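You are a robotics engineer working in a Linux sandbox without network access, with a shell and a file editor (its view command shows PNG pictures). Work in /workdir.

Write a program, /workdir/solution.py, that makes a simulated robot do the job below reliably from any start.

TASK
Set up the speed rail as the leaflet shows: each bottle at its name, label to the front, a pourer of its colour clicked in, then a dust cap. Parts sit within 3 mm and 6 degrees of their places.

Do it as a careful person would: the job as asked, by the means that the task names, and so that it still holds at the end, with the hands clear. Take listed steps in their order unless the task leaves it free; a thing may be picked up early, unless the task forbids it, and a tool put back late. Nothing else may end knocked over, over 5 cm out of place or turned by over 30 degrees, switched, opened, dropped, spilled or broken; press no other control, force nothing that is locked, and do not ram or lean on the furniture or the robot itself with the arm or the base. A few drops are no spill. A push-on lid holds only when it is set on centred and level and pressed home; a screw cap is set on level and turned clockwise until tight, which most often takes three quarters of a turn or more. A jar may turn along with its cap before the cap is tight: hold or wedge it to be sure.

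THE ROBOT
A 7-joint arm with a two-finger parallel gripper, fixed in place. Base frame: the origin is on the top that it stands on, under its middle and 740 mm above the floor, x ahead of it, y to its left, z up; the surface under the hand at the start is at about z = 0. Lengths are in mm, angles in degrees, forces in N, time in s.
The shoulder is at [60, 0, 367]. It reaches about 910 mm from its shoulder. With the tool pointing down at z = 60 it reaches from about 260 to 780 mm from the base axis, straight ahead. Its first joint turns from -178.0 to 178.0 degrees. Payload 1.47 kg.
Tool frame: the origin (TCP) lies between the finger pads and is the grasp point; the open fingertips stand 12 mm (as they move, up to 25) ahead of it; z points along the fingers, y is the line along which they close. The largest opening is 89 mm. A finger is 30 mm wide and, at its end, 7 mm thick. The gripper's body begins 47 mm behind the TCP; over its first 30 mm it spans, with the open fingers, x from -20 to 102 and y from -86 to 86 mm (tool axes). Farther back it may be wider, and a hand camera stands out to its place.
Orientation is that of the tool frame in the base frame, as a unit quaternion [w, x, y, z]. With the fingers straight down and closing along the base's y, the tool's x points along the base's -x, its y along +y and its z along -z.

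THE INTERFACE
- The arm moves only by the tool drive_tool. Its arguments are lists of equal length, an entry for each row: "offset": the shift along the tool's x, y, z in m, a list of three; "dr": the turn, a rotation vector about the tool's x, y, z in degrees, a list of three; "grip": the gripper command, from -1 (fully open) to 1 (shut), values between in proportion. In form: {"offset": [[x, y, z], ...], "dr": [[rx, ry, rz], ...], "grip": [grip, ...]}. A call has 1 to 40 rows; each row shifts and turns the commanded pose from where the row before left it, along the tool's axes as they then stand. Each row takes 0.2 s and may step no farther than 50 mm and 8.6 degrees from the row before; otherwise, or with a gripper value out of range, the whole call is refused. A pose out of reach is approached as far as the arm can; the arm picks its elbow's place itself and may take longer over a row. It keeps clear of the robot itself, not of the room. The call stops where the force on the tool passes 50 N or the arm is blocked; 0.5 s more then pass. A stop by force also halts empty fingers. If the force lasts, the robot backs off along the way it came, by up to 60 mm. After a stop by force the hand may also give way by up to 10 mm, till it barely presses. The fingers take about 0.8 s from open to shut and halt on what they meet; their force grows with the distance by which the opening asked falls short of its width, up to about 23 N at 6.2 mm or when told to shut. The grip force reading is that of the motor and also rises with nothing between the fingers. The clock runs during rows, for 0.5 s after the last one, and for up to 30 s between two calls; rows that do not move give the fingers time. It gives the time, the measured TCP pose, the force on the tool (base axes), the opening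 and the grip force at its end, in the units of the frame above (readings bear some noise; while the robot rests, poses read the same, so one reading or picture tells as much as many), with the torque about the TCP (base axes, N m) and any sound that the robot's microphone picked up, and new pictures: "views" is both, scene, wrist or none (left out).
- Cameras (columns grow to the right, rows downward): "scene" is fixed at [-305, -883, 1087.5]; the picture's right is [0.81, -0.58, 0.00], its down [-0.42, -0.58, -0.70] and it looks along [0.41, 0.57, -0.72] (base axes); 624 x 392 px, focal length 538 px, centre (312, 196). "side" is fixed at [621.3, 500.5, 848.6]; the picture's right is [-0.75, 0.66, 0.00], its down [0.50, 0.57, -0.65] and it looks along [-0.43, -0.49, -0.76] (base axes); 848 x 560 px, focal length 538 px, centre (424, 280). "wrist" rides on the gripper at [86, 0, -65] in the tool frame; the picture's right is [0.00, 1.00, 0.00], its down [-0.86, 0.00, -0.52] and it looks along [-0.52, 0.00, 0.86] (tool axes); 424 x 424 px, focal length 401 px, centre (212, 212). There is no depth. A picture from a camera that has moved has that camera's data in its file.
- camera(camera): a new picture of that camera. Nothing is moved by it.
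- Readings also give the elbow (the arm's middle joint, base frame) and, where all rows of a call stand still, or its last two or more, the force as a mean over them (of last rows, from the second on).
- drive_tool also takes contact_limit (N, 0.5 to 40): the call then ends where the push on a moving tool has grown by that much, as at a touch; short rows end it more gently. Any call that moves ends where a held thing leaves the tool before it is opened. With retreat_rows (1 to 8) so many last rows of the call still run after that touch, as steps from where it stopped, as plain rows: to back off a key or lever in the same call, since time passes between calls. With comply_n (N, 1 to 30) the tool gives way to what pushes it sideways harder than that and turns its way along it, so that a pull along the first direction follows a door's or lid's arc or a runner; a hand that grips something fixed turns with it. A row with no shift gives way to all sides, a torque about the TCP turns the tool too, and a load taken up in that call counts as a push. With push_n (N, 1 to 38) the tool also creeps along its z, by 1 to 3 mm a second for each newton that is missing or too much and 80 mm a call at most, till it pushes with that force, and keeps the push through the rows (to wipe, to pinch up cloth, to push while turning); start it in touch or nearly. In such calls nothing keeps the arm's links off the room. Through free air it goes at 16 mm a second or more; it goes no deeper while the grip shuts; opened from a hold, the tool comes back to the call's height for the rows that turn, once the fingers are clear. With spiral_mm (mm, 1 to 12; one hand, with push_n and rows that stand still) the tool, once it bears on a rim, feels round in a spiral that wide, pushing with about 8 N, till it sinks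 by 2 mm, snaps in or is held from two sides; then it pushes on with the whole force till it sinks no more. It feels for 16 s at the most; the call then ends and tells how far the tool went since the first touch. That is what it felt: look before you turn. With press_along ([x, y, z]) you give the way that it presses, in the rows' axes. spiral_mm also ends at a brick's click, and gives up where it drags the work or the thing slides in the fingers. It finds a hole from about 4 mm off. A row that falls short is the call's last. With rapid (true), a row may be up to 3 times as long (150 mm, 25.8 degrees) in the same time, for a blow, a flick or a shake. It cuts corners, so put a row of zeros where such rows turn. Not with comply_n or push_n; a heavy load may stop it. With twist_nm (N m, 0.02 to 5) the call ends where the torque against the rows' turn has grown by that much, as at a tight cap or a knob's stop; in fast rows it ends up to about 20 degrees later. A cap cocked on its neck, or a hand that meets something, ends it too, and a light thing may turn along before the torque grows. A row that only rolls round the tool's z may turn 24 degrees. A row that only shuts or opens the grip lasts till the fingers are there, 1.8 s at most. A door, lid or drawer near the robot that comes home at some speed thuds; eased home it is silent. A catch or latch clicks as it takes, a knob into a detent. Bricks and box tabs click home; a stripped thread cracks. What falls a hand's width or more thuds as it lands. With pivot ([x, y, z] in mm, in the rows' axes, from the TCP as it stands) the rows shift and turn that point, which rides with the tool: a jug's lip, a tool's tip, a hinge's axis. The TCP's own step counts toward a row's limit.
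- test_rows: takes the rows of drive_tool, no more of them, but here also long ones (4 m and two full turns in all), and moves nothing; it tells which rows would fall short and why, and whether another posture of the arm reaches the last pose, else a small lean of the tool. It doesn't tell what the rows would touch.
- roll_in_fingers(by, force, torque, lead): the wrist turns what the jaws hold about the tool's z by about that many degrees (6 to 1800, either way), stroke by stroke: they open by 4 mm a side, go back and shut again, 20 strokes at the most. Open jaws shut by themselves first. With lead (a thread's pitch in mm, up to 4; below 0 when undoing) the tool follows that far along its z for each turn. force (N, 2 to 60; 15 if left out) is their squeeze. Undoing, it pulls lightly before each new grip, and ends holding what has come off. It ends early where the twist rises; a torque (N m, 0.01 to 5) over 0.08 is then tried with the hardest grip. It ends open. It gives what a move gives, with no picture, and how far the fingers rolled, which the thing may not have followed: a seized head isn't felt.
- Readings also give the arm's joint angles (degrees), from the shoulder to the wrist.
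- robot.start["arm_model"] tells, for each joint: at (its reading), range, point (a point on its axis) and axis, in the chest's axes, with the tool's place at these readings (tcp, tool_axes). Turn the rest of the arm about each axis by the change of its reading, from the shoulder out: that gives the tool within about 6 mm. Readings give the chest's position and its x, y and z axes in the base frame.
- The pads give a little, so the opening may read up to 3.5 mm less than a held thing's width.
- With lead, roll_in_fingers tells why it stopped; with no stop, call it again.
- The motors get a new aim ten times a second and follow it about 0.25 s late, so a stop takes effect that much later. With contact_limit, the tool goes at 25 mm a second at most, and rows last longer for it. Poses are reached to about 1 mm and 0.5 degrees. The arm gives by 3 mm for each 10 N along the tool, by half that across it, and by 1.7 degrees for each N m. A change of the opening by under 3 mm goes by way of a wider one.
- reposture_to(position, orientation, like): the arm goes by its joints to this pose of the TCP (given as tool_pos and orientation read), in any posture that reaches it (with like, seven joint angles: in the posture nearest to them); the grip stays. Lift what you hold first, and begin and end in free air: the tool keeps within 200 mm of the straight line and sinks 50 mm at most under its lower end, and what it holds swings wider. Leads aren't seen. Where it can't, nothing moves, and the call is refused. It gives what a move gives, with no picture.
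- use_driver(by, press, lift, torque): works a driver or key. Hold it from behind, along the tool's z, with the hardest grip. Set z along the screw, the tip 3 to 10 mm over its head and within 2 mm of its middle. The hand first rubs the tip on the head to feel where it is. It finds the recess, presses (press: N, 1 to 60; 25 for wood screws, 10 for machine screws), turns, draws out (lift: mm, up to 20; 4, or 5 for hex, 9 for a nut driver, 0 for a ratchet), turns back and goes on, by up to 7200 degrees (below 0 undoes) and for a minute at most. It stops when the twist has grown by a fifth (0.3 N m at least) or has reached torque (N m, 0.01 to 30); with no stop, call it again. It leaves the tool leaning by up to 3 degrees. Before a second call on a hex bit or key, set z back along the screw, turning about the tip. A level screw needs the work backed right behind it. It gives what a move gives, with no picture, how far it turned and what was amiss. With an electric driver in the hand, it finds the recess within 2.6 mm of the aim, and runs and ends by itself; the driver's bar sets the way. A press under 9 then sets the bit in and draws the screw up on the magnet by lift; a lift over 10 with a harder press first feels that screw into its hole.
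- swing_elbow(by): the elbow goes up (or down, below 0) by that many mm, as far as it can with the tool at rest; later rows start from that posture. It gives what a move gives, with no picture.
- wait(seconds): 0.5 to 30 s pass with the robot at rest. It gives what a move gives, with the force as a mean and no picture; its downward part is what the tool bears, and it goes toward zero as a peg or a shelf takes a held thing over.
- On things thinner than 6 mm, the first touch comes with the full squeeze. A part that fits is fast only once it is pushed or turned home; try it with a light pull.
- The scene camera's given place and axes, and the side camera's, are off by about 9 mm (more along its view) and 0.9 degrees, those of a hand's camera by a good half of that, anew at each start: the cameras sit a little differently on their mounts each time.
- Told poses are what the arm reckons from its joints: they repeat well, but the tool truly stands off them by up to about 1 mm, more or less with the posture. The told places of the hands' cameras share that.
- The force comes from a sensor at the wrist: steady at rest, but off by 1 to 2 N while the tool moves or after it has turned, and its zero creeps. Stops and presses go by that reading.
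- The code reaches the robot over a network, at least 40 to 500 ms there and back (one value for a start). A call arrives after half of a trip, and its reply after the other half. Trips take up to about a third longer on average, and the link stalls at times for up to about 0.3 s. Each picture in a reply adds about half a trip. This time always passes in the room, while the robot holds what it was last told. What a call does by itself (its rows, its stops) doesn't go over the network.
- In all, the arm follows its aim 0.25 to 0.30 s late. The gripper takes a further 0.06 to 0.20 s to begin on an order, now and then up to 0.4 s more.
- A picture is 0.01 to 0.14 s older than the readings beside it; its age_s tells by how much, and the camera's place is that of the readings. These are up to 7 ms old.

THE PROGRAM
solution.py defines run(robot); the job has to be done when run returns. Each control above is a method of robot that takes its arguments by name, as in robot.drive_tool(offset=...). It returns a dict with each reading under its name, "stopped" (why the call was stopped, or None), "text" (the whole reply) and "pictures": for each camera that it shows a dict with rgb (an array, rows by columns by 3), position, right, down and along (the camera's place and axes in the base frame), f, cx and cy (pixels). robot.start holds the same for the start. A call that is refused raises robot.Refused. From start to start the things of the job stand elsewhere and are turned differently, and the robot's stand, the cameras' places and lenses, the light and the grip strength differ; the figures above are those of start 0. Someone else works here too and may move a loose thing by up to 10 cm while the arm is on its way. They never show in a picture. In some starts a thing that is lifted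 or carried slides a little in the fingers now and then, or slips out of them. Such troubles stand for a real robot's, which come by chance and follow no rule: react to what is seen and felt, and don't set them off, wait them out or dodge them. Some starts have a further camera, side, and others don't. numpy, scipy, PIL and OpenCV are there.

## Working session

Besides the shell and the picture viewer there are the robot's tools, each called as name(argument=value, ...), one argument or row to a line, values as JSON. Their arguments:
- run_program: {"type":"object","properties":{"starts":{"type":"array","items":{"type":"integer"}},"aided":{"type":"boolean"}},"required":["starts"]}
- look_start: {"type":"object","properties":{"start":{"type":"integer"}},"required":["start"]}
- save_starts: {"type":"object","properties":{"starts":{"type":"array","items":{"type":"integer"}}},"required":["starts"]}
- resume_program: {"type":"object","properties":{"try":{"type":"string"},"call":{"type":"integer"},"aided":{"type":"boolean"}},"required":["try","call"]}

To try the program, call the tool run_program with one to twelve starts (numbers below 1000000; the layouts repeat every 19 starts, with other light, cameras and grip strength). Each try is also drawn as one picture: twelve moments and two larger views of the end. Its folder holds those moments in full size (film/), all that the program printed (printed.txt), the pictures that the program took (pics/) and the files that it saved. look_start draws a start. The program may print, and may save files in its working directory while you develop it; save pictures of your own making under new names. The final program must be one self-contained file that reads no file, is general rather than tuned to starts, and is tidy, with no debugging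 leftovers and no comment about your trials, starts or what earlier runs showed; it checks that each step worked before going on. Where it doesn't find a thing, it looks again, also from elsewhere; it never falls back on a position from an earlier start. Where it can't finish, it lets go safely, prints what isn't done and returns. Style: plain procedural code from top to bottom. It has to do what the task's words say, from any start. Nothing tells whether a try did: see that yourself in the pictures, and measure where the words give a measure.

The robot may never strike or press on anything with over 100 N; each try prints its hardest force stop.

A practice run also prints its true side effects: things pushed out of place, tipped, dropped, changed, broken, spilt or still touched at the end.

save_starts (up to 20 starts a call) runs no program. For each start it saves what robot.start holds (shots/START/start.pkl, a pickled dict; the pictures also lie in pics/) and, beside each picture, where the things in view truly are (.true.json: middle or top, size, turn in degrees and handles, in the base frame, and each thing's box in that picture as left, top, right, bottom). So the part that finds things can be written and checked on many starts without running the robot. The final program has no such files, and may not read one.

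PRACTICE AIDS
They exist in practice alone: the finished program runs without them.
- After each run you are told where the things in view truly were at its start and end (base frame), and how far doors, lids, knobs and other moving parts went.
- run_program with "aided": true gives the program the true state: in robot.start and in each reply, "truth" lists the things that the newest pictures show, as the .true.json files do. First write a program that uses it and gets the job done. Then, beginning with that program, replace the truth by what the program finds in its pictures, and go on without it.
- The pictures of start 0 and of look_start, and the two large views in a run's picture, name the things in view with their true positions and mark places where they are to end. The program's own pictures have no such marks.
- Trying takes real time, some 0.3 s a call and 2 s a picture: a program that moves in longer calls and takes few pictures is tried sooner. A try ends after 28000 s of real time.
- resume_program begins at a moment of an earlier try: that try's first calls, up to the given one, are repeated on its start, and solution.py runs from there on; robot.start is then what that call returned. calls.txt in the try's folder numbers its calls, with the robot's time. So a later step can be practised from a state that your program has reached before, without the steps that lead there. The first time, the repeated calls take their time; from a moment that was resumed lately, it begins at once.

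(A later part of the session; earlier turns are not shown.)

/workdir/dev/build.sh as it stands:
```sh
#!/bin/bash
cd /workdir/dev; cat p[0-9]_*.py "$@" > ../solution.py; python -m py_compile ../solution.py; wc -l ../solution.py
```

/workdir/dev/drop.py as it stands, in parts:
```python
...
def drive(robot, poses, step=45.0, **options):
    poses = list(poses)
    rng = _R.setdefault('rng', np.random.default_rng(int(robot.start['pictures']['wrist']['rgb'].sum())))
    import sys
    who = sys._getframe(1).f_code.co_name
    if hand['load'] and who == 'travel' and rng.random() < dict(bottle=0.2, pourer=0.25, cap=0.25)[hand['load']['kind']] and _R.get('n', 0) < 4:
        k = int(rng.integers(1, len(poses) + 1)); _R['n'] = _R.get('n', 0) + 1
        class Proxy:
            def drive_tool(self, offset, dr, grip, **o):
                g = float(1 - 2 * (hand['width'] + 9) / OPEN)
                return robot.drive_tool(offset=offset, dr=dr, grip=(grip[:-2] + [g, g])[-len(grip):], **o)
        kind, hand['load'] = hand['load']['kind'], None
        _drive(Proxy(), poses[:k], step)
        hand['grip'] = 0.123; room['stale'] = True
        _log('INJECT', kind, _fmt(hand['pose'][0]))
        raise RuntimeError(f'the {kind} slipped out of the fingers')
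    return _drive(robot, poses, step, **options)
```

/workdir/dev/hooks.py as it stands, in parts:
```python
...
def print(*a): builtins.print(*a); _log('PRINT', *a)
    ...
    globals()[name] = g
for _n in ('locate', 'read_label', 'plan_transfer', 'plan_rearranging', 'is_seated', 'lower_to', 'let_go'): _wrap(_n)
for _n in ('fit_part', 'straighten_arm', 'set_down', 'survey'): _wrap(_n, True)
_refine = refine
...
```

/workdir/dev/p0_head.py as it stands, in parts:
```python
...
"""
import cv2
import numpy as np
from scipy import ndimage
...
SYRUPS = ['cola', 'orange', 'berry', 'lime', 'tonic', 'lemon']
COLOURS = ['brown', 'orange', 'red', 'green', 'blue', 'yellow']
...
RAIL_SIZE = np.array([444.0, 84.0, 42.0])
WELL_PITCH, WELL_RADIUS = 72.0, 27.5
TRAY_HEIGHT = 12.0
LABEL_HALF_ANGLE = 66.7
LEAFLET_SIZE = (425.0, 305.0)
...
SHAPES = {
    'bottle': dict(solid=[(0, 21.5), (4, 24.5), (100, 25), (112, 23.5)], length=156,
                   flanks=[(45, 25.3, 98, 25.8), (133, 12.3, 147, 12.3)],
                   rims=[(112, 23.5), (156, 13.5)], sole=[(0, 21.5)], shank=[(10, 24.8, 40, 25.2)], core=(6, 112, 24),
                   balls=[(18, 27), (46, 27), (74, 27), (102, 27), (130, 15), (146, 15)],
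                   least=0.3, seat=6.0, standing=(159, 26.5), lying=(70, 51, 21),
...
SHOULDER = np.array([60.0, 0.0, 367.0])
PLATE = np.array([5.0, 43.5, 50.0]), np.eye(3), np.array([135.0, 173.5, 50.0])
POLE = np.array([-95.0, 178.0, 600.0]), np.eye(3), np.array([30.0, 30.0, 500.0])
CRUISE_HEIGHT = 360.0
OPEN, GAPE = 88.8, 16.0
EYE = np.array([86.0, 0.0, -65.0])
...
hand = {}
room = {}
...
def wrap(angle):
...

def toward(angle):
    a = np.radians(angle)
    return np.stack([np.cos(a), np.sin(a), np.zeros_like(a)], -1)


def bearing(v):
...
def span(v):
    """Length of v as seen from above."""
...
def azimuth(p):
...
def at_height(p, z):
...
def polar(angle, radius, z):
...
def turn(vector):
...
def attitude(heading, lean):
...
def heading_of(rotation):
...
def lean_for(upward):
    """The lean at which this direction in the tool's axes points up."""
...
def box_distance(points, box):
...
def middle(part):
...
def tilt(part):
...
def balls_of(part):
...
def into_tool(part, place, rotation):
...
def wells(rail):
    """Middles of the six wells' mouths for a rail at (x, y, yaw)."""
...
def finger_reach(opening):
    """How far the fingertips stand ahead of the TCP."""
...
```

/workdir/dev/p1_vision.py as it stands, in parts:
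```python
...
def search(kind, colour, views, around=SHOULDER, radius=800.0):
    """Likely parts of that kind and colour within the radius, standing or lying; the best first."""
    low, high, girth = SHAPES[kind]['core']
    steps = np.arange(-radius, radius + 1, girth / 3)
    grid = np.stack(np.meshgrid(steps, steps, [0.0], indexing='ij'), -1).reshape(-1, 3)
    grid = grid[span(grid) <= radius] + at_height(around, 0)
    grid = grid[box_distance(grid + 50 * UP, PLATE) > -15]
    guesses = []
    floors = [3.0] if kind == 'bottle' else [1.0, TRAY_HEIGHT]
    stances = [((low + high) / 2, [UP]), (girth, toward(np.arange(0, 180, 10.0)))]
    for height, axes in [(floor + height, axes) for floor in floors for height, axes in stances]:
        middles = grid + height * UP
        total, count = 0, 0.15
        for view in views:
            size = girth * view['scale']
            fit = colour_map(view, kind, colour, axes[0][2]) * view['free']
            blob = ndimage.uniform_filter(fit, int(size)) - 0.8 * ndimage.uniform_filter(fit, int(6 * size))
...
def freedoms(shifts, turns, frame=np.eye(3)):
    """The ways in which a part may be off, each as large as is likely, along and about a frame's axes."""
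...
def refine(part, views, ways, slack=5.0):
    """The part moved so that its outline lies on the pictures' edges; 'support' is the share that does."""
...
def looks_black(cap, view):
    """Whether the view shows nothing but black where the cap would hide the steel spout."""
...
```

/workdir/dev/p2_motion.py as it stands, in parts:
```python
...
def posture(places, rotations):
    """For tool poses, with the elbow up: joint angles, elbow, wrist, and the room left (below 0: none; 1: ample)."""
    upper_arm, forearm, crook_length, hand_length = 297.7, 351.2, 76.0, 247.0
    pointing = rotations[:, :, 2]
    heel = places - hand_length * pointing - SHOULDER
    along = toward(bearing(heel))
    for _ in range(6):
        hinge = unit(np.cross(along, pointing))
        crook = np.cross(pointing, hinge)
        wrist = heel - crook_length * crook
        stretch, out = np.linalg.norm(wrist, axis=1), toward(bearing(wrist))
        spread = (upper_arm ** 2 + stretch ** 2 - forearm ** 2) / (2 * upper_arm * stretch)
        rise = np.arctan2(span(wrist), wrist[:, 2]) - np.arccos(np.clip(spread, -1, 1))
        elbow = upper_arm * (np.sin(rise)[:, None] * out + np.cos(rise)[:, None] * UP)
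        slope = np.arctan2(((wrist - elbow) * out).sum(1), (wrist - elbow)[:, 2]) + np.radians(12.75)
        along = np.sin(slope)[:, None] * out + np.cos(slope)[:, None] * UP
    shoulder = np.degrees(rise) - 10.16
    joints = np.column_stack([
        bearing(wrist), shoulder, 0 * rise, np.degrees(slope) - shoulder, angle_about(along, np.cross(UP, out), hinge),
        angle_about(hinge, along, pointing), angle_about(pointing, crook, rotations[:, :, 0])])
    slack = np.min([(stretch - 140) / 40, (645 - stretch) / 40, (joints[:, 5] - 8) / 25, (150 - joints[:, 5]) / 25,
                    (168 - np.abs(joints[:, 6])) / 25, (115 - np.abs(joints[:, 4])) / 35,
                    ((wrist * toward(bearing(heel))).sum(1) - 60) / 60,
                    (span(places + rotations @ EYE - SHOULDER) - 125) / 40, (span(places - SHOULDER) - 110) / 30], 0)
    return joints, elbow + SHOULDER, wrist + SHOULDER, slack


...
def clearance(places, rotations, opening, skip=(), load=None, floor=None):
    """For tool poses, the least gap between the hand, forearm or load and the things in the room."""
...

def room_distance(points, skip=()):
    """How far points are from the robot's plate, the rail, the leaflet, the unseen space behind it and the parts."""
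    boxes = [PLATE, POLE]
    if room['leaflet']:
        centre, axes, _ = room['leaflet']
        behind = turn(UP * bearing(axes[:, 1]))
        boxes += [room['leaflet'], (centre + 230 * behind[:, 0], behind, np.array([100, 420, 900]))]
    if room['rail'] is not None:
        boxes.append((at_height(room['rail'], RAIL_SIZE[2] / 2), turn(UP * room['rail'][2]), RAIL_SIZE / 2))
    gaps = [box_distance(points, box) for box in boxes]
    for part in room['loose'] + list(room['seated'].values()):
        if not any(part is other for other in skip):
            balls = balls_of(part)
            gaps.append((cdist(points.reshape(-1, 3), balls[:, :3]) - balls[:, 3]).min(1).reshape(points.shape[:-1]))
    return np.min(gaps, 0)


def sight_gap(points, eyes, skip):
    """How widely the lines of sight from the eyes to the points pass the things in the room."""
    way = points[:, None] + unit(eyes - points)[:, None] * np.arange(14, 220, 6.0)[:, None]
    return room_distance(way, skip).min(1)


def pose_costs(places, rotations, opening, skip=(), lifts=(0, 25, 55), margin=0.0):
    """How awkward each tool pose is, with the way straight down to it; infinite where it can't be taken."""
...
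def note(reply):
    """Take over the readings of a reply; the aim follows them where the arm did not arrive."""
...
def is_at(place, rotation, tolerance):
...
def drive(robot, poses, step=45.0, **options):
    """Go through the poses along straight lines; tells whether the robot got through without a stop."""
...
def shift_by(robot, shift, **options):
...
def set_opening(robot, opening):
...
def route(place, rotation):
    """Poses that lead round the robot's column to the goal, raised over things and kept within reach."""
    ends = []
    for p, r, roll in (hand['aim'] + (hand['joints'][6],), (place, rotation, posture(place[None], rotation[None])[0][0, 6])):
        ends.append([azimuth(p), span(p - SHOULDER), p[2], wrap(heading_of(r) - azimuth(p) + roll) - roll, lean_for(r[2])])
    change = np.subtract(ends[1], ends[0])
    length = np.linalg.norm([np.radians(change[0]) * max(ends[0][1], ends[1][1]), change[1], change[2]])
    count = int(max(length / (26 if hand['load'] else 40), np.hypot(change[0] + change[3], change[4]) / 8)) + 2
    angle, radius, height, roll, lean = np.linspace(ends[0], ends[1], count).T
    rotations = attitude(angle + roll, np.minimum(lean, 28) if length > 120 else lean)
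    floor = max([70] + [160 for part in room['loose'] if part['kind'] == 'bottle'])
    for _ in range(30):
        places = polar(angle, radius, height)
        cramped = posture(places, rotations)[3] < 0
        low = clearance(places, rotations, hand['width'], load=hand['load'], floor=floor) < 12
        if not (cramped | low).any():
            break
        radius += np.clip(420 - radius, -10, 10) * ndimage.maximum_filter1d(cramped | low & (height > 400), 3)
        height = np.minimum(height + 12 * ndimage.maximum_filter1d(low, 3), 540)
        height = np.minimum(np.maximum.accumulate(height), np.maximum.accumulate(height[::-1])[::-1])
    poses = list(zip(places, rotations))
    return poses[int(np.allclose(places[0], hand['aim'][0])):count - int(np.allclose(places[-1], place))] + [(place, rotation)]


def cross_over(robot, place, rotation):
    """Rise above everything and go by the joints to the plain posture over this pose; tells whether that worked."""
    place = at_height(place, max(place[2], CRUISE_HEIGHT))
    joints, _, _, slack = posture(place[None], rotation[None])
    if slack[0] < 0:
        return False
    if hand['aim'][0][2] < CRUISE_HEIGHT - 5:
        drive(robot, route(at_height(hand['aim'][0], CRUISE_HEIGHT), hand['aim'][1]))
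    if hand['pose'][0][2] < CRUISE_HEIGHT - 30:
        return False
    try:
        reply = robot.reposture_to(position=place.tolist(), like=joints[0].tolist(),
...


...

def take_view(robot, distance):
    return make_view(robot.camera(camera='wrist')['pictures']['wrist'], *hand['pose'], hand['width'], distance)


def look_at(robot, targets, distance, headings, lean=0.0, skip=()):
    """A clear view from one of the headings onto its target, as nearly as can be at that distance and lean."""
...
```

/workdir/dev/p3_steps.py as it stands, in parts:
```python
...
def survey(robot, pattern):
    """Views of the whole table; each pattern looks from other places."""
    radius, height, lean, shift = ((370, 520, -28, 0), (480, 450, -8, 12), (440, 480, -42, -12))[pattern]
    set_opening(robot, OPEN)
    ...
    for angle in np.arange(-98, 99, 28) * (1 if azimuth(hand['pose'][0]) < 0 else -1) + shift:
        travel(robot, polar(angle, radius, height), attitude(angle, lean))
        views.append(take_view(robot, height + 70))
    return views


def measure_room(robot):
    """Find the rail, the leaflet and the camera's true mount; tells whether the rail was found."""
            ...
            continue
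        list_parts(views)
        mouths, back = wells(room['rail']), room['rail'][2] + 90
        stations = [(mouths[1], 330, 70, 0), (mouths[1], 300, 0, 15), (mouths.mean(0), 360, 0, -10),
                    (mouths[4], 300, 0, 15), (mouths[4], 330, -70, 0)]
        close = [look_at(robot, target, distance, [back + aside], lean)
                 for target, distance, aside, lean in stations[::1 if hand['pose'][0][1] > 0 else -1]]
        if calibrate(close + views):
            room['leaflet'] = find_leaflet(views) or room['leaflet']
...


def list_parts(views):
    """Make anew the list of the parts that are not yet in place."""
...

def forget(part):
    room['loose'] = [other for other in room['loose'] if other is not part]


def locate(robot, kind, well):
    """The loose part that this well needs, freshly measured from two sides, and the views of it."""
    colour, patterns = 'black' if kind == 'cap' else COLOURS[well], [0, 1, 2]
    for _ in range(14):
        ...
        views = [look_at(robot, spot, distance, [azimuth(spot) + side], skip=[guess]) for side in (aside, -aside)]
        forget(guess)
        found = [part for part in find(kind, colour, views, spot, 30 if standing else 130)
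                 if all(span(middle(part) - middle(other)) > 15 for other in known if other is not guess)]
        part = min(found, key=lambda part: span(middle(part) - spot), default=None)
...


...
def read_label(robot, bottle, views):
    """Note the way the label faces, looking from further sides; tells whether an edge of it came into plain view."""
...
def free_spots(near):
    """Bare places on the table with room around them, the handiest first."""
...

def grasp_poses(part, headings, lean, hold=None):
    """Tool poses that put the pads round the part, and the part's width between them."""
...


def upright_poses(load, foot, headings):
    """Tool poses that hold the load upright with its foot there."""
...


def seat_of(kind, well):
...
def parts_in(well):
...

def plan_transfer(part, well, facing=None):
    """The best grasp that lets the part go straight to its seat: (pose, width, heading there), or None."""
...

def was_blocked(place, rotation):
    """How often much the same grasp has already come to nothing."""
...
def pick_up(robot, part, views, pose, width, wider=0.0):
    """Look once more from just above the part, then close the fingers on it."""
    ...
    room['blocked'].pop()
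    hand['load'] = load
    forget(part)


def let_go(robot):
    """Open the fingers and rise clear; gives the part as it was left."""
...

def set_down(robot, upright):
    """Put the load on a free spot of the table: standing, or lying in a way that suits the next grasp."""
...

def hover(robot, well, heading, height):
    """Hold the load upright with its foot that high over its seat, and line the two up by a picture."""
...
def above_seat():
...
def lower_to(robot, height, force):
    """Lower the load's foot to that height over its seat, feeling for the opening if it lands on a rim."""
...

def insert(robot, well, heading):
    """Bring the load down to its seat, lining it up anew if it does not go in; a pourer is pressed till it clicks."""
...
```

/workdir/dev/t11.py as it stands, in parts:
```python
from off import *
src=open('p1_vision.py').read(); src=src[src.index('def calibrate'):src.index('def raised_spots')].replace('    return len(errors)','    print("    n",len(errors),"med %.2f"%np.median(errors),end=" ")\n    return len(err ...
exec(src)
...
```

```bash
cd /workdir; grep -n -A32 "fit_part \[, pourer, 0\]" runs/014_start19/log.txt | cut -c1-200 | tail -22; cat dev/t16.py; cd dev; python t16.py 013 | cut -c1-200 | head -60
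```

```text
159-  812 c387 plan_transfer [brown pourer [378.9, -183.0, 13.9] t90 b173 s0.86/0.80, 0, None] -> None
160-  812 c387 plan_rearranging [brown pourer [378.9, -183.0, 13.9] t90 b173 s0.86/0.80] -> [[[352.1, -179.5, 31.4], h-19/l12], 27.5, 6.0, False]
161-  818 c390   refine pick_up [v102] brown pourer [379.3, -183.1, 13.9] t90 b173 s0.76/0.89 moved [0.4, -0.2, 0.0]
162-  825 c393 > set_down [, False]
163-  835 c395   ! [137.5, -437.4, 31.2] off 7.2 [-62, 35, -18, 125, 48, 31, 37] [0.1, 0.3, 1.2] w 28.7 stopped in row 16: the force on the tool changed by as much as was ask  
164-  838 c397 let_go [] -> brown pourer [113.1, -446.3, 13.5] t89 b20 s0.87/0.84
165-  845 c402 locate [, pourer, 0] -> [brown pourer [113.2, -450.2, 13.7] t90 b31 s0.84/0.85, [v103, v104]]
166-  845 c402 plan_transfer [brown pourer [113.2, -450.2, 13.7] t90 b31 s0.84/0.85, 0, None] -> [[[134.1, -437.9, 32.8], h-149/l-27], 27.5, 2.2]
167-  852 c405   refine pick_up [v105] brown pourer [113.7, -450.4, 13.7] t90 b31 s0.82/0.72 moved [0.5, -0.2, 0.0]
168-  868 c411   refine hover [v106] brown pourer [245.8, 79.6, 171.4] t1 b6 s0.00/0.93 moved [-0.3, -0.4, 0.2]
169-  868 c411   refine hover [v106] brown bottle [245.1, 79.9, 6.0] t0 b0 s0.00/0.83 moved [0.4, -0.5, -0.0]
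170-  873 c414   ! [263.2, 80.6, 178.0] off 4.0 [65, 38, -55, 126, 25, 100, -17] [0.1, 0.2, -1.7] w 27.2 stopped in row 6: the force on the tool changed by as much as was aske  
171-  890 c415   ! [261.2, 81.2, 166.2] off 12.0 [62, 39, -51, 125, 26, 100, -17] [1.4, 0.3, 0.5] w 27.2 stopped in row 3: it sank and bears again, or is held from two sides;  snap 
172-  890 c415 lower_to [, 7, 4] -> True
173-  892 c417 let_go [] -> brown pourer [242.8, 80.2, 142.7] t2 b4 s0.00/0.93
174-  892 c418   refine is_seated [v107] brown pourer [245.1, 80.0, 142.7] t0 b0 s0.87/0.74 moved [-0.0, 0.2, 0.7]
175-  892 c418 is_seated [, brown pourer [245.1, 79.9, 142.0] t0 b0 s0.00/0.93, 0] -> True
176-  892 c418 > fit_part [, pourer, 3]
177-  907 c425 locate [, pourer, 3] -> [green pourer [342.6, -490.2, 4.1] t0 b0 s0.72/0.89, [v108, v109]]
178-  907 c425 plan_transfer [green pourer [342.6, -490.2, 4.1] t0 b0 s0.72/0.89, 3, None] -> [[[342.6, -490.2, 45.1], h-66/l18], 27.5, 2.2]
179-  911 c428   refine pick_up [v110] green pourer [342.6, -490.4, 4.1] t0 b0 s0.80/0.95 moved [0.1, -0.2, 0.0]
180-  922 c432   ! [306.2, -224.3, 197.1] off 0.7 [-39, -1, 1, 139, -7, 58, -15] [-0.2, -0.2, 0.1] w 36.0  thud 
from off import *
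for d in sorted(glob.glob('/workdir/runs/%s*/'%sys.argv[1])):
    if d.endswith(('012_start19/','012_start24/')): continue
    sh=load(d); rails=[(tuple(t['centre'][:2]),t['yaw']) for s in sh for t in tr(s,'rail')]; print(d[14:],sorted(set(rails)))
    for w,n in enumerate(SYRUPS):
        h=[]; W=wells(sh[-1]['room']['rail'])[w]
        for s in sh:
            for t in tr(s,n+' syrup'):
                if abs(t['centre'][2]-84)<1.5:
                    e=(int(wrap(t['yaw']-rails[-1][1])),round(float(span(np.array(t['centre'])-W))))
                    if not h or h[-1][1]!=e: h.append((s['n'],e))
        print('   ',n,' '.join('%d:%d/%d'%(k,*e) for k,e in h))
013_start0/ [((253.0, -99.0), -88.0)]
    cola 28:0/1 66:-1/2
    orange 18:0/2
    berry 23:-3/0 61:-3/1
    lime 34:1/0
    tonic 40:0/0
    lemon 51:-1/0 81:-1/1
013_start19/ [((253.0, -99.0), -88.0)]
    cola 28:-1/1
    orange 18:0/1 66:-1/0
    berry 23:-1/1
    lime 34:0/1 108:1/1
    tonic 50:1/0
    lemon 61:0/1 134:1/2
013_start21/ [((242.0, 99.0), -106.0)]
    cola 46:0/1 76:1/1
    orange 41:1/0 71:1/1
    berry 34:0/1 66:0/2
    lime 29:1/1
    tonic 23:1/1 56:1/2
    lemon 18:0/2
013_start24/ [((266.0, 95.0), -93.0)]
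    cola 44:0/0
    orange 39:3/1
    berry 34:-1/1
    lime 24:1/1
    tonic 18:0/1 49:0/2
    lemon 29:2/0 59:2/1
013_start32/ [((258.0, -5.0), -86.0)]
    cola 40:0/1 71:0/2
    orange 29:0/1
    berry 19:0/0
    lime 24:0/1
    tonic 34:0/1 66:0/2
    lemon 46:-1/1
013_start35/ [((262.0, -102.0), -90.0)]
    cola 29:0/0 63:1/1
    orange 18:0/1 53:0/0
    berry 23:1/1
    lime 35:-2/1 68:-2/0
    tonic 40:-2/0 73:-2/1
    lemon 48:2/1
013_start43/ [((266.0, 95.0), -93.0)]
    cola 47:0/0 77:0/1
    orange 40:3/0 42:-1/1
    berry 35:-1/0 67:-1/2
    lime 24:1/1
    tonic 18:1/1
    lemon 29:0/2
013_start48/ [((236.0, 45.0), -93.0)]
    cola 44:0/0 75:0/1
    orange 39:0/1
    berry 29:-1/1
    lime 18:0/1
    tonic 24:0/1
    lemon 34:-1/1
```

```bash
cd /workdir/dev; cp -r . ../tmp/dev_bak1; python - <<'E'
import re
def sub(f, a, b):
    s=open(f).read(); assert s.count(a)==1,(f,a,s.count(a)); open(f,'w').write(s.replace(a,b))
def between(f, a, b, new):
    s=open(f).read(); i=s.index(a); j=s.index(b,i) if b else len(s); open(f,'w').write(s[:i]+new+s[j:])
f='p2_motion.py'
between(f,'def cross_over','def take_view','''def twist():
    """How far each joint stands from the plain posture."""
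    place, rotation = hand['pose']
    return hand['joints'] - posture(place[None], rotation[None])[0][0]


def reposture(robot, place, rotation, joints):
    try:
        reply = robot.reposture_to(position=place.tolist(), like=joints.tolist(),
                                   orientation=np.roll(Rotation.from_matrix(rotation).as_quat(), 1).tolist())
    except robot.Refused:
        return False
    hand['aim'] = place, rotation
    return not note(reply)['stopped']


def follow_route(robot, place, rotation):
    """Drive to a pose leg by leg. The elbow drifts along straight rows, so it is eased back after each leg."""
    poses = route(place, rotation)
    for first in range(0, len(poses), 6):
        if not drive(robot, poses[first:first + 6]):
            return False
        drift = np.abs(twist()[:3]).max()
        if drift > 18:
            reposture(robot, *hand['aim'], hand['joints'] - twist() * min(1, 30 / drift))
    return True


def cross_over(robot, place, rotation):
    """Rise above everything and go by the joints to the plain posture over this pose; tells whether that worked."""
    place = at_height(place, max(place[2], CRUISE_HEIGHT))
    joints, _, _, slack = posture(place[None], rotation[None])
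    if slack[0] < 0:
        return False
    if hand['aim'][0][2] < CRUISE_HEIGHT - 5:
        drive(robot, route(at_height(hand['aim'][0], CRUISE_HEIGHT), hand['aim'][1]))
    return hand['pose'][0][2] > CRUISE_HEIGHT - 30 and reposture(robot, place, rotation, joints[0])


def straighten_arm(robot):
    """Take the plain posture in the middle of the arm's range."""
    angle = np.clip(azimuth(hand['pose'][0]), -80, 80)
    for radius, height in ((390, 440), (450, 520), (330, 560)):
        place, rotation = polar(angle, radius, height), attitude(angle, 15)
        follow_route(robot, place, rotation)
        if cross_over(robot, place, rotation) and not is_twisted():
            return


def is_twisted():
    return np.abs(twist()[:3]).max() > 35


def travel(robot, place, rotation):
    """Go to a pose in free air; the empty hand goes far by the joints."""
    if not hand['load'] and (span(place - hand['pose'][0]) > 160 or is_twisted()):
        cross_over(robot, place, rotation)
    if is_twisted():
        straighten_arm(robot)
    if not (is_at(place, rotation, 2) or follow_route(robot, place, rotation)):
        straighten_arm(robot)
        if not follow_route(robot, place, rotation):
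            raise RuntimeError('the arm did not get to its goal')


''')
sub(f,'''    length = np.linalg.norm([np.radians(change[0]) * max(ends[0][1], ends[1][1]), change[1], change[2]])
''','''    length = np.linalg.norm([np.radians(change[0]) * max(ends[0][1], ends[1][1], EASY_REACH), change[1], change[2]])
''')
sub(f,'''    rotations = attitude(angle + roll, np.minimum''','''    swept = np.abs(angle - angle[0])
    radius += np.clip(EASY_REACH - radius, 0, 7 * np.minimum(swept, swept[::-1]))
    rotations = attitude(angle + roll, np.minimum''')
sub(f,"np.clip(420 - radius, -10, 10)","np.clip(EASY_REACH - radius, -10, 10)")
sub(f,'''                    ((wrist * toward(bearing(heel))).sum(1) - 60) / 60,
''','''                    (108 - joints[:, 0]) / 10, ((wrist * toward(bearing(heel))).sum(1) - 60) / 60,
''')
between(f,'def room_distance','def sight_gap','''def room_distance(points, skip=()):
    """How far points are from the robot's plate, the furnishings, the unseen space behind the leaflet and the parts."""
    boxes = [PLATE, POLE] + without(room['trays'], skip)
    if room['leaflet']:
        centre, axes, _ = room['leaflet']
        behind = turn(UP * bearing(axes[:, 1]))
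        boxes += [room['leaflet'], (centre + 230 * behind[:, 0], behind, np.array([100, 420, 900]))]
    if room['rail'] is not None:
        boxes.append((at_height(room['rail'], RAIL_SIZE[2] / 2), turn(UP * room['rail'][2]), RAIL_SIZE / 2))
    gaps = [box_distance(points, box) for box in boxes]
    for part in without(room['loose'] + list(room['seated'].values()), skip):
        balls = balls_of(part)
        gaps.append((cdist(points.reshape(-1, 3), balls[:, :3]) - balls[:, 3]).min(1).reshape(points.shape[:-1]))
    return np.min(gaps, 0)


''')
f='p0_head.py'
sub(f,"TRAY_HEIGHT = 12.0\n","TRAY_SIZE = np.array([180.0, 100.0, 12.0])\nTRAY_PITCH, TRAY_ROW = 60.0, 26.0\n")
sub(f,"CRUISE_HEIGHT = 360.0\n","CRUISE_HEIGHT, EASY_REACH = 360.0, 400.0\n")
sub(f,'''def toward(angle):''','''def without(things, skip):
    return [thing for thing in things if not any(thing is other for other in skip)]


def toward(angle):''')
f='p1_vision.py'
sub(f,"TRAY_HEIGHT","TRAY_SIZE[2]")
f='p3_steps.py'
sub(f,'''            list_parts(views)
            return True
''','''            list_parts(views)
            room['trays'] = list_trays()
            return True
''')
between(f,'def forget','def locate','''def list_trays():
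    """The trays as boxes: each has a row of three pourers along one side and its caps along the other."""
    pourers, caps = [[part['foot'] for part in room['loose'] if part['kind'] == kind] for kind in ('pourer', 'cap')]
    trays = []
    for foot in pourers:
        beside = [other for other in pourers if abs(span(other - foot) - TRAY_PITCH) < 8]
        if len(beside) == 2 and caps:
            axes = turn(UP * bearing(beside[0] - beside[1]))
            inward = axes[:, 1] * np.sign(min(caps - foot, key=span) @ axes[:, 1])
            trays.append((at_height(foot + TRAY_ROW * inward, TRAY_SIZE[2] / 2), axes, TRAY_SIZE / 2))
    return trays


''')
sub(f,"        forget(guess)\n","        room['loose'] = without(room['loose'], [guess])\n")
sub(f,"for other in known if other is not guess)]","for other in without(known, [guess]))]")
between(f,'def grasp_poses','def upright_poses','''def grasp_poses(part, headings, lean, hold=None, aside=0.0):
    """Tool poses that put the pads round the part, and the part's width between them."""
    shape, rotations = SHAPES[part['kind']], attitude(headings, lean)
    if tilt(part) < 30:
        height, width = hold or shape['standing']
        return np.tile(part['foot'] + height * part['axis'], (len(headings), 1)), rotations, width
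    height, width, depth = shape['lying']
    height, width = hold or (height, width)
    spot = part['foot'] + height * part['axis']
    lowest = finger_reach(width) * np.cos(np.radians(lean)) + 15 * abs(np.sin(np.radians(lean)))
    pad = [aside or np.clip(lean / 2, -12, 12), 0, finger_reach(width) - 4]
    return at_height(spot - rotations @ pad, max(spot[2] - depth, 2.5) + lowest), rotations, width


''')
between(f,'def plan_transfer','def was_blocked','''def plan_transfer(part, well, hold=None):
    """The best grasp that lets the part go straight to its seat: (pose, width, heading there), or None."""
    back, standing = room['rail'][2] + 90, tilt(part) < 30
    ring, skip = np.arange(-180, 180, 6.0), [part] + (room['trays'] if standing else [])
    headings = ring + part.get('facing', 0) if standing else np.array([bearing(-part['axis'])])
    leans = {18: 0, 10: 0.4, 27: 0.6, 0: 1} if standing else {-45: 0, -36: 0, -27: 0, -15: 0}
    if span(part['foot'] - seat_of(part['kind'], well)) < 10:
        skip += parts_in(well)
    best, plan = np.inf, None
    for lean, effort in leans.items():
        places, rotations, width = grasp_poses(part, headings, lean, hold)
        load = into_tool(part, places[0], rotations[0])
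        if lean_for(load['axis']) > 66:
            continue
        costs = effort + pose_costs(places, rotations, width + GAPE, skip)[:, None] + np.abs(ring) / 90
        costs += pose_costs(*upright_poses(load, seat_of(part['kind'], well), back + ring), width + GAPE,
                            skip + parts_in(well))
        costs += np.abs(wrap(headings - azimuth(places)))[:, None] / 400
        if 'facing' in part:
            askew = np.abs(wrap(part['facing'] + 180 + ring - headings[:, None]))
            costs += (askew > 1) * (4 + askew / 12)
        pick, put = np.unravel_index(costs.argmin(), costs.shape)
        if costs[pick, put] < best:
            best, plan = costs[pick, put], ((places[pick], rotations[pick]), width, back + ring[put])
    return plan


def plan_rearranging(part):
    """The best grasp of a lying part, to stand a bottle up or else to lay it elsewhere.

    Gives the pose, the part's width, the extra opening that a skew grasp needs, and whether it can be stood up.
    """
    ways, skews = np.repeat([180, 0], 5), np.tile([0, -12, 12, -24, 24], 2)
    options = []
    for rank, (height, width, across) in enumerate(SHAPES[part['kind']]['holds']):
        for lean, aside in product((-45, -38, -25, -12, 0, 12, 22), (0, -9, 9) if across else (0,)):
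            headings = bearing(part['axis']) + across + ways + skews
            places, rotations, _ = grasp_poses(part, headings, lean, (height, width), aside)
            for place, rotation, way, skew in zip(places, rotations, ways, np.abs(skews)):
                stands = part['kind'] == 'bottle' and (rank, way, skew) == (0, 180, 0) and lean < -30
                cost = pose_costs(place[None], rotation[None], width + GAPE + skew / 2, [part])[0]
                cost += 5 * was_blocked(place, rotation) + abs(aside) / 9
                cost += 0 if stands else 4 + rank + skew / 8 + abs(lean) / 50
                options.append((cost, ((place, rotation), width, skew / 2, stands)))
    cost, plan = min(options, key=lambda option: option[0])
    return plan if np.isfinite(cost) else None


def plan_setting_down(upright):
    """A pose that puts the load on a free spot of the table: standing, or lying as suits the next grasp."""
    load, headings = hand['load'], np.arange(0, 360, 10.0)
    rotations = attitude(headings, lean_for(load['axis'] if upright else hand['pose'][1][2]))
    feet, axes = rotations @ load['foot'], rotations @ load['axis']
    heights, radii = np.array(SHAPES[load['kind']]['solid']).T
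    lowest = feet[0, 2] + (heights * axes[0, 2] - radii * span(axes[0])).min()
    options = []
    for rank, spot in enumerate(free_spots(hand['pose'][0])):
        places = at_height(spot - rotations @ middle(load), -lowest)
        costs = pose_costs(places, rotations, hand['width'] + GAPE) + rank / 15
        if not upright:
            costs += np.minimum(pose_costs(at_height(places, 30.0), attitude(bearing(-axes), -45), 60), 9)
        options.append((costs.min(), places[costs.argmin()], rotations[costs.argmin()]))
    cost, place, rotation = min(options, key=lambda option: option[0])
    if np.isinf(cost):
        raise RuntimeError('there is no free spot on the table')
    return place, rotation


''')
sub('p0_head.py','import cv2\n','from itertools import product\n\nimport cv2\n')
sub(f,'''    hand['load'] = load
    forget(part)
''','''    room['loose'] = without(room['loose'], [part])
    hand.update(load=load, source=hand['pose'])
''')
between(f,'def set_down','def hover','''def set_down(robot, place, rotation):
    travel(robot, place + 25 * UP, rotation)
    shift_by(robot, -32 * UP, step=2, contact_limit=4)
    return let_go(robot)


''')
between(f,'def insert(',None,'''def press_home(robot):
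    """Press the pourer, harder each time, till it clicks or is down on its seat."""
    for force in (12, 20, 30):
        if 'snap' not in hand['heard']:
            shift_by(robot, -(above_seat() + force / 4) * UP, step=2, contact_limit=force)
    return 'snap' in hand['heard'] or above_seat() < 2


def insert(robot, well, heading):
    """Bring the load down to its seat, lining it up anew if it does not go in."""
    kind = hand['load']['kind']
    start, end, force = dict(bottle=(50, -5, 6), pourer=(31, 7, 4), cap=(46, -2, 3))[kind]
    for _ in range(3):
        hover(robot, well, heading, start)
        hand['heard'] = ''
        if lower_to(robot, end, force) and (kind != 'pourer' or press_home(robot)):
            return
        shift_by(robot, (start - above_seat()) * UP, step=8)
    raise RuntimeError(f'the {kind} does not go in')


# ---------------------------------------------------------------- the steps

def bring_part(robot, part, views, well):
    """Carry the part to its seat, or first to where it can be grasped for that; tells whether it could be got at."""
    kind, standing = part['kind'], tilt(part) < 30
    if kind == 'bottle' and standing:
        read_label(robot, part, views)
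    plan = plan_transfer(part, well) if standing or kind != 'bottle' else None
    if plan and (standing or not was_blocked(*plan[0])):
        pose, width, heading = plan
        pick_up(robot, part, views, pose, width)
        shift_by(robot, 50 * UP, step=15)
        insert(robot, well, heading)
        part = room['seated'][kind, well] = dict(let_go(robot), foot=seat_of(kind, well), axis=UP, pressed=True)
        if kind == 'bottle':
            part['facing'] += heading - heading_of(pose[1])
        return True
    plan = None if standing else plan_rearranging(part)
    if plan:
        pose, width, wider, stands = plan
        pick_up(robot, part, views, pose, width, wider)
        shift_by(robot, 60 * UP, step=15)
        room['loose'].append(set_down(robot, *plan_setting_down(stands)))
    return plan is not None


def is_seen(robot, part, well):
    """Whether a picture, from right here or else from either side, shows the part in its place."""
    for aside in [None] * int(span(hand['pose'][0] - part['foot']) < 30) + [35, -35]:
        view = take_view(robot, 160) if aside is None else look_at(
            robot, part['foot'] + 40 * UP, 240, [room['rail'][2] + 90 + aside], 20, parts_in(well))
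        if part['kind'] == 'cap':
            if looks_black(part, view):
                return True
        else:
            seen = refine(part, [view], freedoms([0.3, 0.3, 2], [0, 0, 0]), 6)
            if seen['support'] > 0.55:
                part['proud'] = seen['foot'][2] - part['foot'][2]
                return True
    return False


def press_again(robot, pourer, well):
    plan = plan_transfer(pourer, well)
    if plan is None:
        raise RuntimeError("the hand can't get at the pourer")
    pick_up(robot, dict(pourer, foot=pourer['foot'] + pourer['proud'] * UP), [], *plan[:2])
    hand['heard'] = ''
    pourer['pressed'] = press_home(robot)
    let_go(robot)


def square_label(robot, well):
    """Turn the bottle in its well until its label faces the front; a pourer's collar is then grasped with its lip."""
    bottle, front = room['seated']['bottle', well], room['rail'][2] - 90
    topped = ('pourer', well) in room['seated']
    for _ in range(5):
        exact, facing = read_label(robot, bottle, []), bottle['facing']
        if exact and abs(wrap(facing - front)) < (4.2 if topped else 2.7):
            return True
        plan = plan_transfer(bottle, well, COLLAR_HOLD if topped else None)
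        if plan is None or (topped and not exact):
            break
        pose, width, heading = plan
        pick_up(robot, bottle, [], pose, width)
        first = heading_of(hand['pose'][1])
        swing = wrap(heading - front + 180) - wrap(first - front + 180)
        sweep = first + np.linspace(0, swing, 2 + int(abs(swing) / 6))
        drive(robot, zip(*upright_poses(hand['load'], seat_of('bottle', well) + 4 * UP, sweep)))
        shift_by(robot, -8 * UP, step=2, contact_limit=6)
        let_go(robot)
        bottle['facing'] += swing
        for part in parts_in(well):
            part['foot'] = at_height(seat_of('bottle', well), part['foot'][2])
    return False


def free_hand(robot):
    """After a setback: put back what is held, or failing that lower it till it rests; open the fingers and rise."""
    if hand['load']:
        room['stale'] = True
        with suppress(RuntimeError):
            shift_by(robot, 60 * UP, step=15)
            set_down(robot, *hand['source'])
    if hand['load']:
        hand['load'] = None
        shift_by(robot, -hand['pose'][0][2] * UP, step=5, contact_limit=5)
    set_opening(robot, min(max(hand['width'] + 8, 30), OPEN))
    shift_by(robot, 55 * UP, step=20)


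def fit_part(robot, kind, well):
    """Get this well's bottle, pourer or cap into place and see that it is, beginning anew after each setback."""
    for _ in range(14):
        try:
            part = room['seated'].get((kind, well))
            if part is None:
                part, views = locate(robot, kind, well)
                if part is None or not bring_part(robot, part, views, well):
                    print(f"{SYRUPS[well]} {kind}: the hand can't {'get at' if part else 'find'} it")
                    return False
            elif not is_seen(robot, part, well):
                del room['seated'][kind, well]
                room['stale'] = True
            elif kind == 'pourer' and (part['proud'] > 3 or not part['pressed']):
                press_again(robot, part, well)
            else:
                return square_label(robot, well)
        except RuntimeError as setback:
            print(f'{SYRUPS[well]} {kind}: {setback}')
            # What slips out right over its seat may have fallen into place; the next look will tell.
            if not hand['load'] and span(hand['pose'][0] - seat_of(kind, well)) < 30:
                room['seated'].setdefault((kind, well), dict(
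                    kind=kind, colour=colour_of(kind, well), foot=seat_of(kind, well), axis=UP, pressed=False))
            free_hand(robot)
    return False


def run(robot):
    hand.clear()
    hand.update(grip=-1.0, load=None, heard='')
    room.update(mount=np.zeros(6), rail=None, leaflet=None, trays=[], loose=[], seated={}, blocked=[], stale=False)
    note(robot.start)
    shift_by(robot, UP * max(0, 400 - hand['pose'][0][2]))
    if not measure_room(robot):
        print('Nothing is done: the rail was not found.')
        return
    order, done = np.argsort(span(wells(room['rail']) - SHOULDER)).tolist(), []
    for kind in SHAPES:
        for well in order:
            fit_part(robot, kind, well)
        # A second round sees that all still holds, and tries once more where it does not.
        done += [(kind, well) for well in sorted(order) if fit_part(robot, kind, well)]
        order = [well for well in order if (kind, well) in room['seated']]
    shift_by(robot, UP * max(0, CRUISE_HEIGHT - hand['pose'][0][2]))
    undone = [f'{SYRUPS[well]} {kind}' for kind in SHAPES for well in range(6) if (kind, well) not in done]
    print('Not done: ' + ', '.join(undone) if undone else 'The speed rail is set up.')
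''')
sub(f,"colour, patterns = 'black' if kind == 'cap' else COLOURS[well], [0, 1, 2]","colour, patterns = colour_of(kind, well), [0, 1, 2]")
sub(f,'''def locate(''','''def colour_of(kind, well):
    return 'black' if kind == 'cap' else COLOURS[well]


def locate(''')
sub(f,'''        travel(robot, polar(angle, radius, height), attitude(angle, lean))
        views.append(take_view(robot, height + 70))
''','''        with suppress(RuntimeError):
            travel(robot, polar(angle, radius, height), attitude(angle, lean))
        views.append(take_view(robot, height + 70))
''')
sub(f,'''        close = [look_at(robot, target, distance, [back + aside], lean)
                 for target, distance, aside, lean in stations[::1 if hand['pose'][0][1] > 0 else -1]]
''','''        close = []
        for target, distance, aside, lean in stations[::1 if hand['pose'][0][1] > 0 else -1]:
            with suppress(RuntimeError):
                close.append(look_at(robot, target, distance, [back + aside], lean))
''')
sub(f,"(480, 450, -8, 12), (440, 480, -42, -12)","(480, 450, -8, 6), (440, 480, -42, -12)")
sub('p0_head.py','from itertools','from contextlib import suppress\nfrom itertools')
sub('p0_head.py','''}

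UP = ''','''}
COLLAR_HOLD = (171, 27)

UP = ''')
sub('hooks.py',"'is_seated', ","'is_seen', 'press_home', ")
sub('hooks.py',"'set_down', ","'set_down', 'press_again', ")
sub('drop.py',"who == 'travel' and rng.random() < dict(bottle=0.2, pourer=0.25, cap=0.25)[hand['load']['kind']]","who in ('follow_route', 'hover') and rng.random() < dict(bottle=0.035, pourer=0.045, cap=0.05)[hand['load']['kind']]")
E
./build.sh hooks.py; python -m pyflakes ../solution.py; cat > t25.py <<'E'
from off import *
import collections
rng=np.random.default_rng(1)
for d in ['013_start43','013_start21','013_start35']:
    sh=load('/workdir/runs/%s/'%d); room.update(sh[15]['room']); T=list_trays(); print([(t[0].round(),round(bearing(t[1][:,0]))) for t in T])
    for kind,n in (('pourer',65),('cap',95)):
        room.update(sh[n]['room']); room['trays']=T; room['blocked']=[]
        boxes=dict(back=(at_height(room['rail'],21),turn(UP*room['rail'][2]),RAIL_SIZE/2),tray=T[0],tray2=T[1])
        c,a,h=room['leaflet']; boxes['leaf']=(at_height(c-a[:,1]*h[1],0),turn(UP*(bearing(a[:,0])+180)),np.array([200,2,0]))
        for nm,(c,a,h) in boxes.items():
            C=collections.Counter()
            for k in range(5):
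                r=SHAPES[kind]['core'][2]; sk=rng.choice([0,0,-15,15]) if kind=='pourer' else 0; side=1 if 'tray' not in nm else rng.choice([1,-1])
                m=at_height(c+a[:,0]*rng.uniform(-1,1)*h[0]+side*a[:,1]*(h[1]+r),r); ax=toward(bearing(a[:,0])+180*rng.integers(2)+sk+0.0)
                p=dict(kind=kind,colour='red',axis=ax,foot=m-ax*sum(SHAPES[kind]['core'][:2])/2); t=time.time()
                pl=plan_rearranging(p); C[pl and (pl[1],pl[2],round(lean_for(pl[0][1][2])))]+=1
            print(d,kind,nm,dict(C),round(time.time()-t,1))
E
python t25.py
```

```text
1404 ../solution.py
[(array([ 282., -332.,    6.]), -176), (array([368., 502.,   6.]), -11)]
013_start43 pourer back {(66, np.float64(0.0), 22): 4, (66, np.float64(6.0), 22): 1} 1.7
013_start43 pourer tray {(9, np.float64(0.0), -25): 1, (66, np.float64(0.0), 22): 2, (66, np.float64(0.0), 12): 2} 1.7
013_start43 pourer tray2 {(66, np.float64(6.0), -12): 1, (66, np.float64(0.0), 0): 1, (9, np.float64(0.0), -12): 1, (66, np.float64(6.0), 12): 1, (66, np.float64(6.0), 0): 1} 1.7
013_start43 pourer leaf {(66, np.float64(0.0), -25): 1, (9, np.float64(0.0), -25): 1, None: 2, (9, np.float64(0.0), 22): 1} 1.7
013_start43 cap back {(41, np.float64(0.0), 22): 5} 2.0
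013_start43 cap tray {(41, np.float64(0.0), 22): 3, (41, np.float64(6.0), 12): 2} 2.0
013_start43 cap tray2 {(41, np.float64(0.0), 22): 2, (41, np.float64(0.0), 0): 2, (41, np.float64(6.0), 22): 1} 2.0
013_start43 cap leaf {None: 3, (41, np.float64(0.0), 0): 2} 2.0
[(array([ 215., -322.,    6.]), 165), (array([337., 507.,   6.]), 4)]
013_start21 pourer back {None: 5} 1.6
013_start21 pourer tray {(66, np.float64(0.0), 22): 4, (66, np.float64(0.0), -25): 1} 1.6
013_start21 pourer tray2 {(66, np.float64(12.0), 0): 1, (66, np.float64(0.0), 0): 1, (66, np.float64(0.0), 22): 2, (66, np.float64(0.0), 12): 1} 1.6
013_start21 pourer leaf {(9, np.float64(0.0), 22): 1, None: 4} 1.6
013_start21 cap back {(41, np.float64(0.0), 12): 1, None: 3, (41, np.float64(0.0), 22): 1} 1.9
013_start21 cap tray {(41, np.float64(0.0), 22): 4, (41, np.float64(6.0), 22): 1} 1.9
013_start21 cap tray2 {(41, np.float64(6.0), 0): 1, (41, np.float64(0.0), 22): 3, (41, np.float64(0.0), 0): 1} 1.9
013_start21 cap leaf {None: 5} 1.9
[(array([ 328., -505.,    6.]), 167), (array([258., 286.,   6.]), -1)]
013_start35 pourer back {(66, np.float64(0.0), 22): 3, (66, np.float64(6.0), 22): 1, (9, np.float64(0.0), 12): 1} 1.6
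013_start35 pourer tray {(66, np.float64(0.0), -45): 1, (66, np.float64(0.0), -38): 2, (66, np.float64(0.0), 0): 2} 1.7
013_start35 pourer tray2 {(66, np.float64(0.0), 22): 3, (9, np.float64(0.0), 12): 1, (66, np.float64(12.0), 22): 1} 1.6
013_start35 pourer leaf {None: 2, (9, np.float64(0.0), -25): 2, (66, np.float64(0.0), 0): 1} 1.6
013_start35 cap back {(41, np.float64(0.0), 22): 4, (41, np.float64(6.0), 22): 1} 2.0
013_start35 cap tray {(41, np.float64(0.0), -25): 2, (41, np.float64(0.0), 22): 1, (41, np.float64(0.0), -38): 1, (41, np.float64(6.0), 0): 1} 2.0
013_start35 cap tray2 {(41, np.float64(0.0), 22): 5} 2.0
013_start35 cap leaf {(41, np.float64(0.0), 0): 4, None: 1} 2.0
python3.13: No module named pyflakes
```

```bash
cd /workdir/dev; sed -i 's/        except RuntimeError as setback:/        except (RuntimeError, robot.Refused) as setback:/' p3_steps.py; cat > t26.py <<'E'
from off import *
for d in sorted(glob.glob('/workdir/runs/01[34]_*/')):
    s=pickle.load(open(d+'shot016.pkl','rb')); room.update(s['room'])
    c,a,h=room['leaflet']; print(d[14:],room['rail'].round(),(c-a[:,1]*h[1]).round(),round(bearing(a[:,1])),h)
sh=load('/workdir/runs/013_start21/'); room.update(sh[65]['room']); room['trays']=[]; room['blocked']=[]
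c,a,h=at_height(room['rail'],21),turn(UP*room['rail'][2]),RAIL_SIZE/2
for u in (-.8,0,.8):
  m=at_height(c+a[:,0]*u*h[0]+a[:,1]*(h[1]+13.5),13.5); p=dict(kind='pourer',colour='red',axis=a[:,0],foot=m-a[:,0]*25.5)
  for lean in (0,12,22,30):
    for aside in (0,-9,-12):
        P,R,w=grasp_poses(p,np.array([bearing(a[:,1])]),lean,(33,66),aside); print(u,lean,aside,posture(P,R)[3],clearance(P,R,82),clearance(P+55*UP,R,82), end=' | ')
    print()
E
python t26.py
```

```text
013_start0/ [254. -99. -88.] [437. -95.   0.] 1 [222.5 152.5   4. ]
013_start19/ [253. -99. -88.] [437. -93.   0.] 0 [222.5 152.5   4. ]
013_start21/ [ 242.   99. -107.] [404. 119.   0.] 1 [222.5 152.5   4. ]
013_start24/ [266.  95. -93.] [454.  11.   0.] 3 [231.49 152.5    4.  ]
013_start32/ [258.  -5. -86.] [453. -28.   0.] -6 [222.5 152.5   4. ]
013_start35/ [ 262. -102.  -90.] [452. -50.   0.] -4 [222.5 152.5   4. ]
013_start43/ [265.  95. -93.] [453.   4.   0.] 4 [223.68 152.5    4.  ]
013_start48/ [236.  45. -93.] [454. 117.   0.] 2 [229.  152.5   4. ]
014_start19/ [253. -99. -88.] [438. -84.   0.] 1 [222.5 152.5   4. ]
014_start41/ [ 251.  102. -102.] [453. 175.   0.] 1 [222.5 152.5   4. ]
014_start42/ [294.  47. -84.] [458.  43.   0.] 6 [223.68 152.5    4.  ]
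014_start44/ [254.  -2. -77.] [471. -35.   0.] 2 [241.11 152.5    4.  ]
014_start45/ [274.  -0. -86.] [456.  30.   0.] -2 [235.83 152.5    4.  ]
014_start47/ [266.  -4. -93.] [447.  37.   0.] 3 [222.5 152.5   4. ]
-0.8 0 0 [-0.06] [-32.41] [-10.75] | -0.8 0 -9 [-0.03] [-27.63] [-7.17] | -0.8 0 -12 [-0.02] [-25.62] [-5.59] | 
-0.8 12 0 [0.54] [-20.2] [7.01] | -0.8 12 -9 [0.58] [-23.68] [-4.93] | -0.8 12 -12 [0.59] [-21.25] [-7.35] | 
-0.8 22 0 [1.05] [-23.33] [-5.28] | -0.8 22 -9 [1.1] [-17.19] [-20.6] | -0.8 22 -12 [1.11] [-16.51] [-22.9] | 
-0.8 30 0 [1.45] [-16.17] [-16.57] | -0.8 30 -9 [1.51] [-13.72] [-24.41] | -0.8 30 -12 [1.52] [-15.86] [-22.26] | 
0 0 0 [-1.86] [-20.62] [-11.15] | 0 0 -9 [-1.86] [-17.2] [-7.5] | 0 0 -12 [-1.86] [-15.69] [-5.9] | 
0 12 0 [0.16] [-7.27] [3.62] | 0 12 -9 [0.2] [4.17] [13.87] | 0 12 -12 [0.21] [6.36] [16.13] | 
0 22 0 [0.7] [-10.32] [5.22] | 0 22 -9 [0.77] [-1.16] [23.68] | 0 22 -12 [0.78] [-3.46] [23.94] | 
0 30 0 [1.13] [-9.28] [6.06] | 0 30 -9 [1.2] [-12.16] [15.24] | 0 30 -12 [1.21] [-14.3] [13.09] | 
0.8 0 0 [-1.86] [-33.46] [-25.6] | 0.8 0 -9 [-1.86] [-28.14] [-19.4] | 0.8 0 -12 [-1.86] [-25.99] [-17.] | 
0.8 12 0 [-0.02] [-13.35] [-4.55] | 0.8 12 -9 [0.03] [-1.81] [7.62] | 0.8 12 -12 [0.04] [0.65] [10.2] | 
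0.8 22 0 [0.57] [-10.32] [12.52] | 0.8 22 -9 [0.65] [8.22] [29.06] | 0.8 22 -12 [0.66] [11.] [31.62] | 
0.8 30 0 [1.02] [-9.28] [18.9] | 0.8 30 -9 [1.1] [8.91] [33.59] | 0.8 30 -12 [1.12] [11.51] [35.83] | 
```

View /workdir/runs/013_start21/film.png

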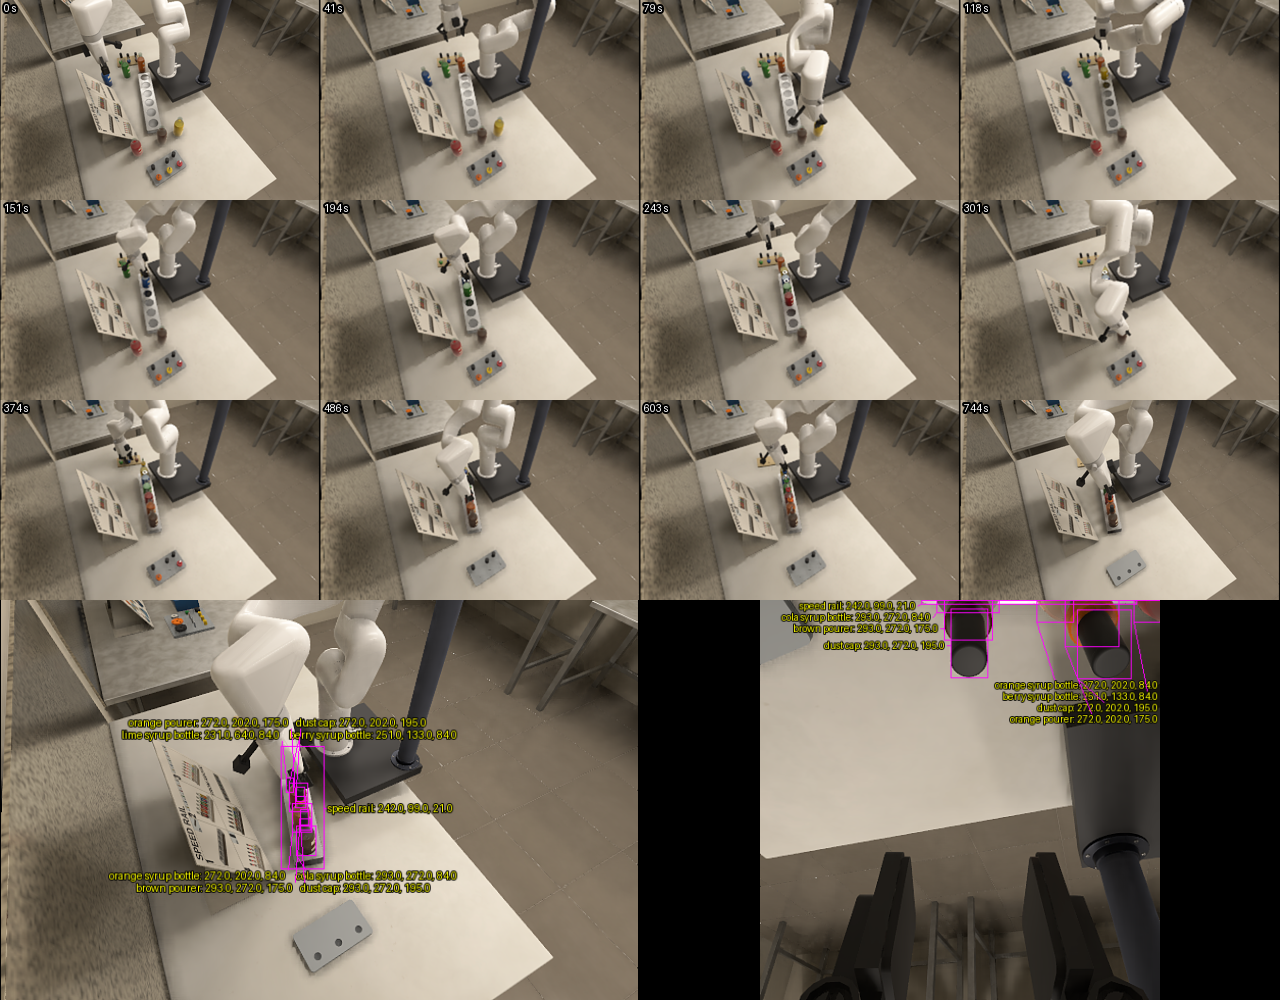

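```bash
cd /workdir/dev; sed -i 's/CRUISE_HEIGHT, EASY_REACH = 360.0, 400.0/CRUISE_HEIGHT, SWEEP_RADIUS, EASY_REACH = 360.0, 340.0, 420.0/' p0_head.py; sed -i 's/ends\[1\]\[1\], EASY_REACH)/ends[1][1], SWEEP_RADIUS)/; s/np.clip(EASY_REACH - radius, 0, 7/np.clip(SWEEP_RADIUS - radius, 0, 7/' p2_motion.py; sed -i 's/(-45, -38, -25, -12, 0, 12, 22), (0, -9, 9)/(-45, -38, -25, -12, 0, 8, 15, 22), (0, -10, 10)/' p3_steps.py; ./build.sh hooks.py drop.py
```

```text
1426 ../solution.py
```

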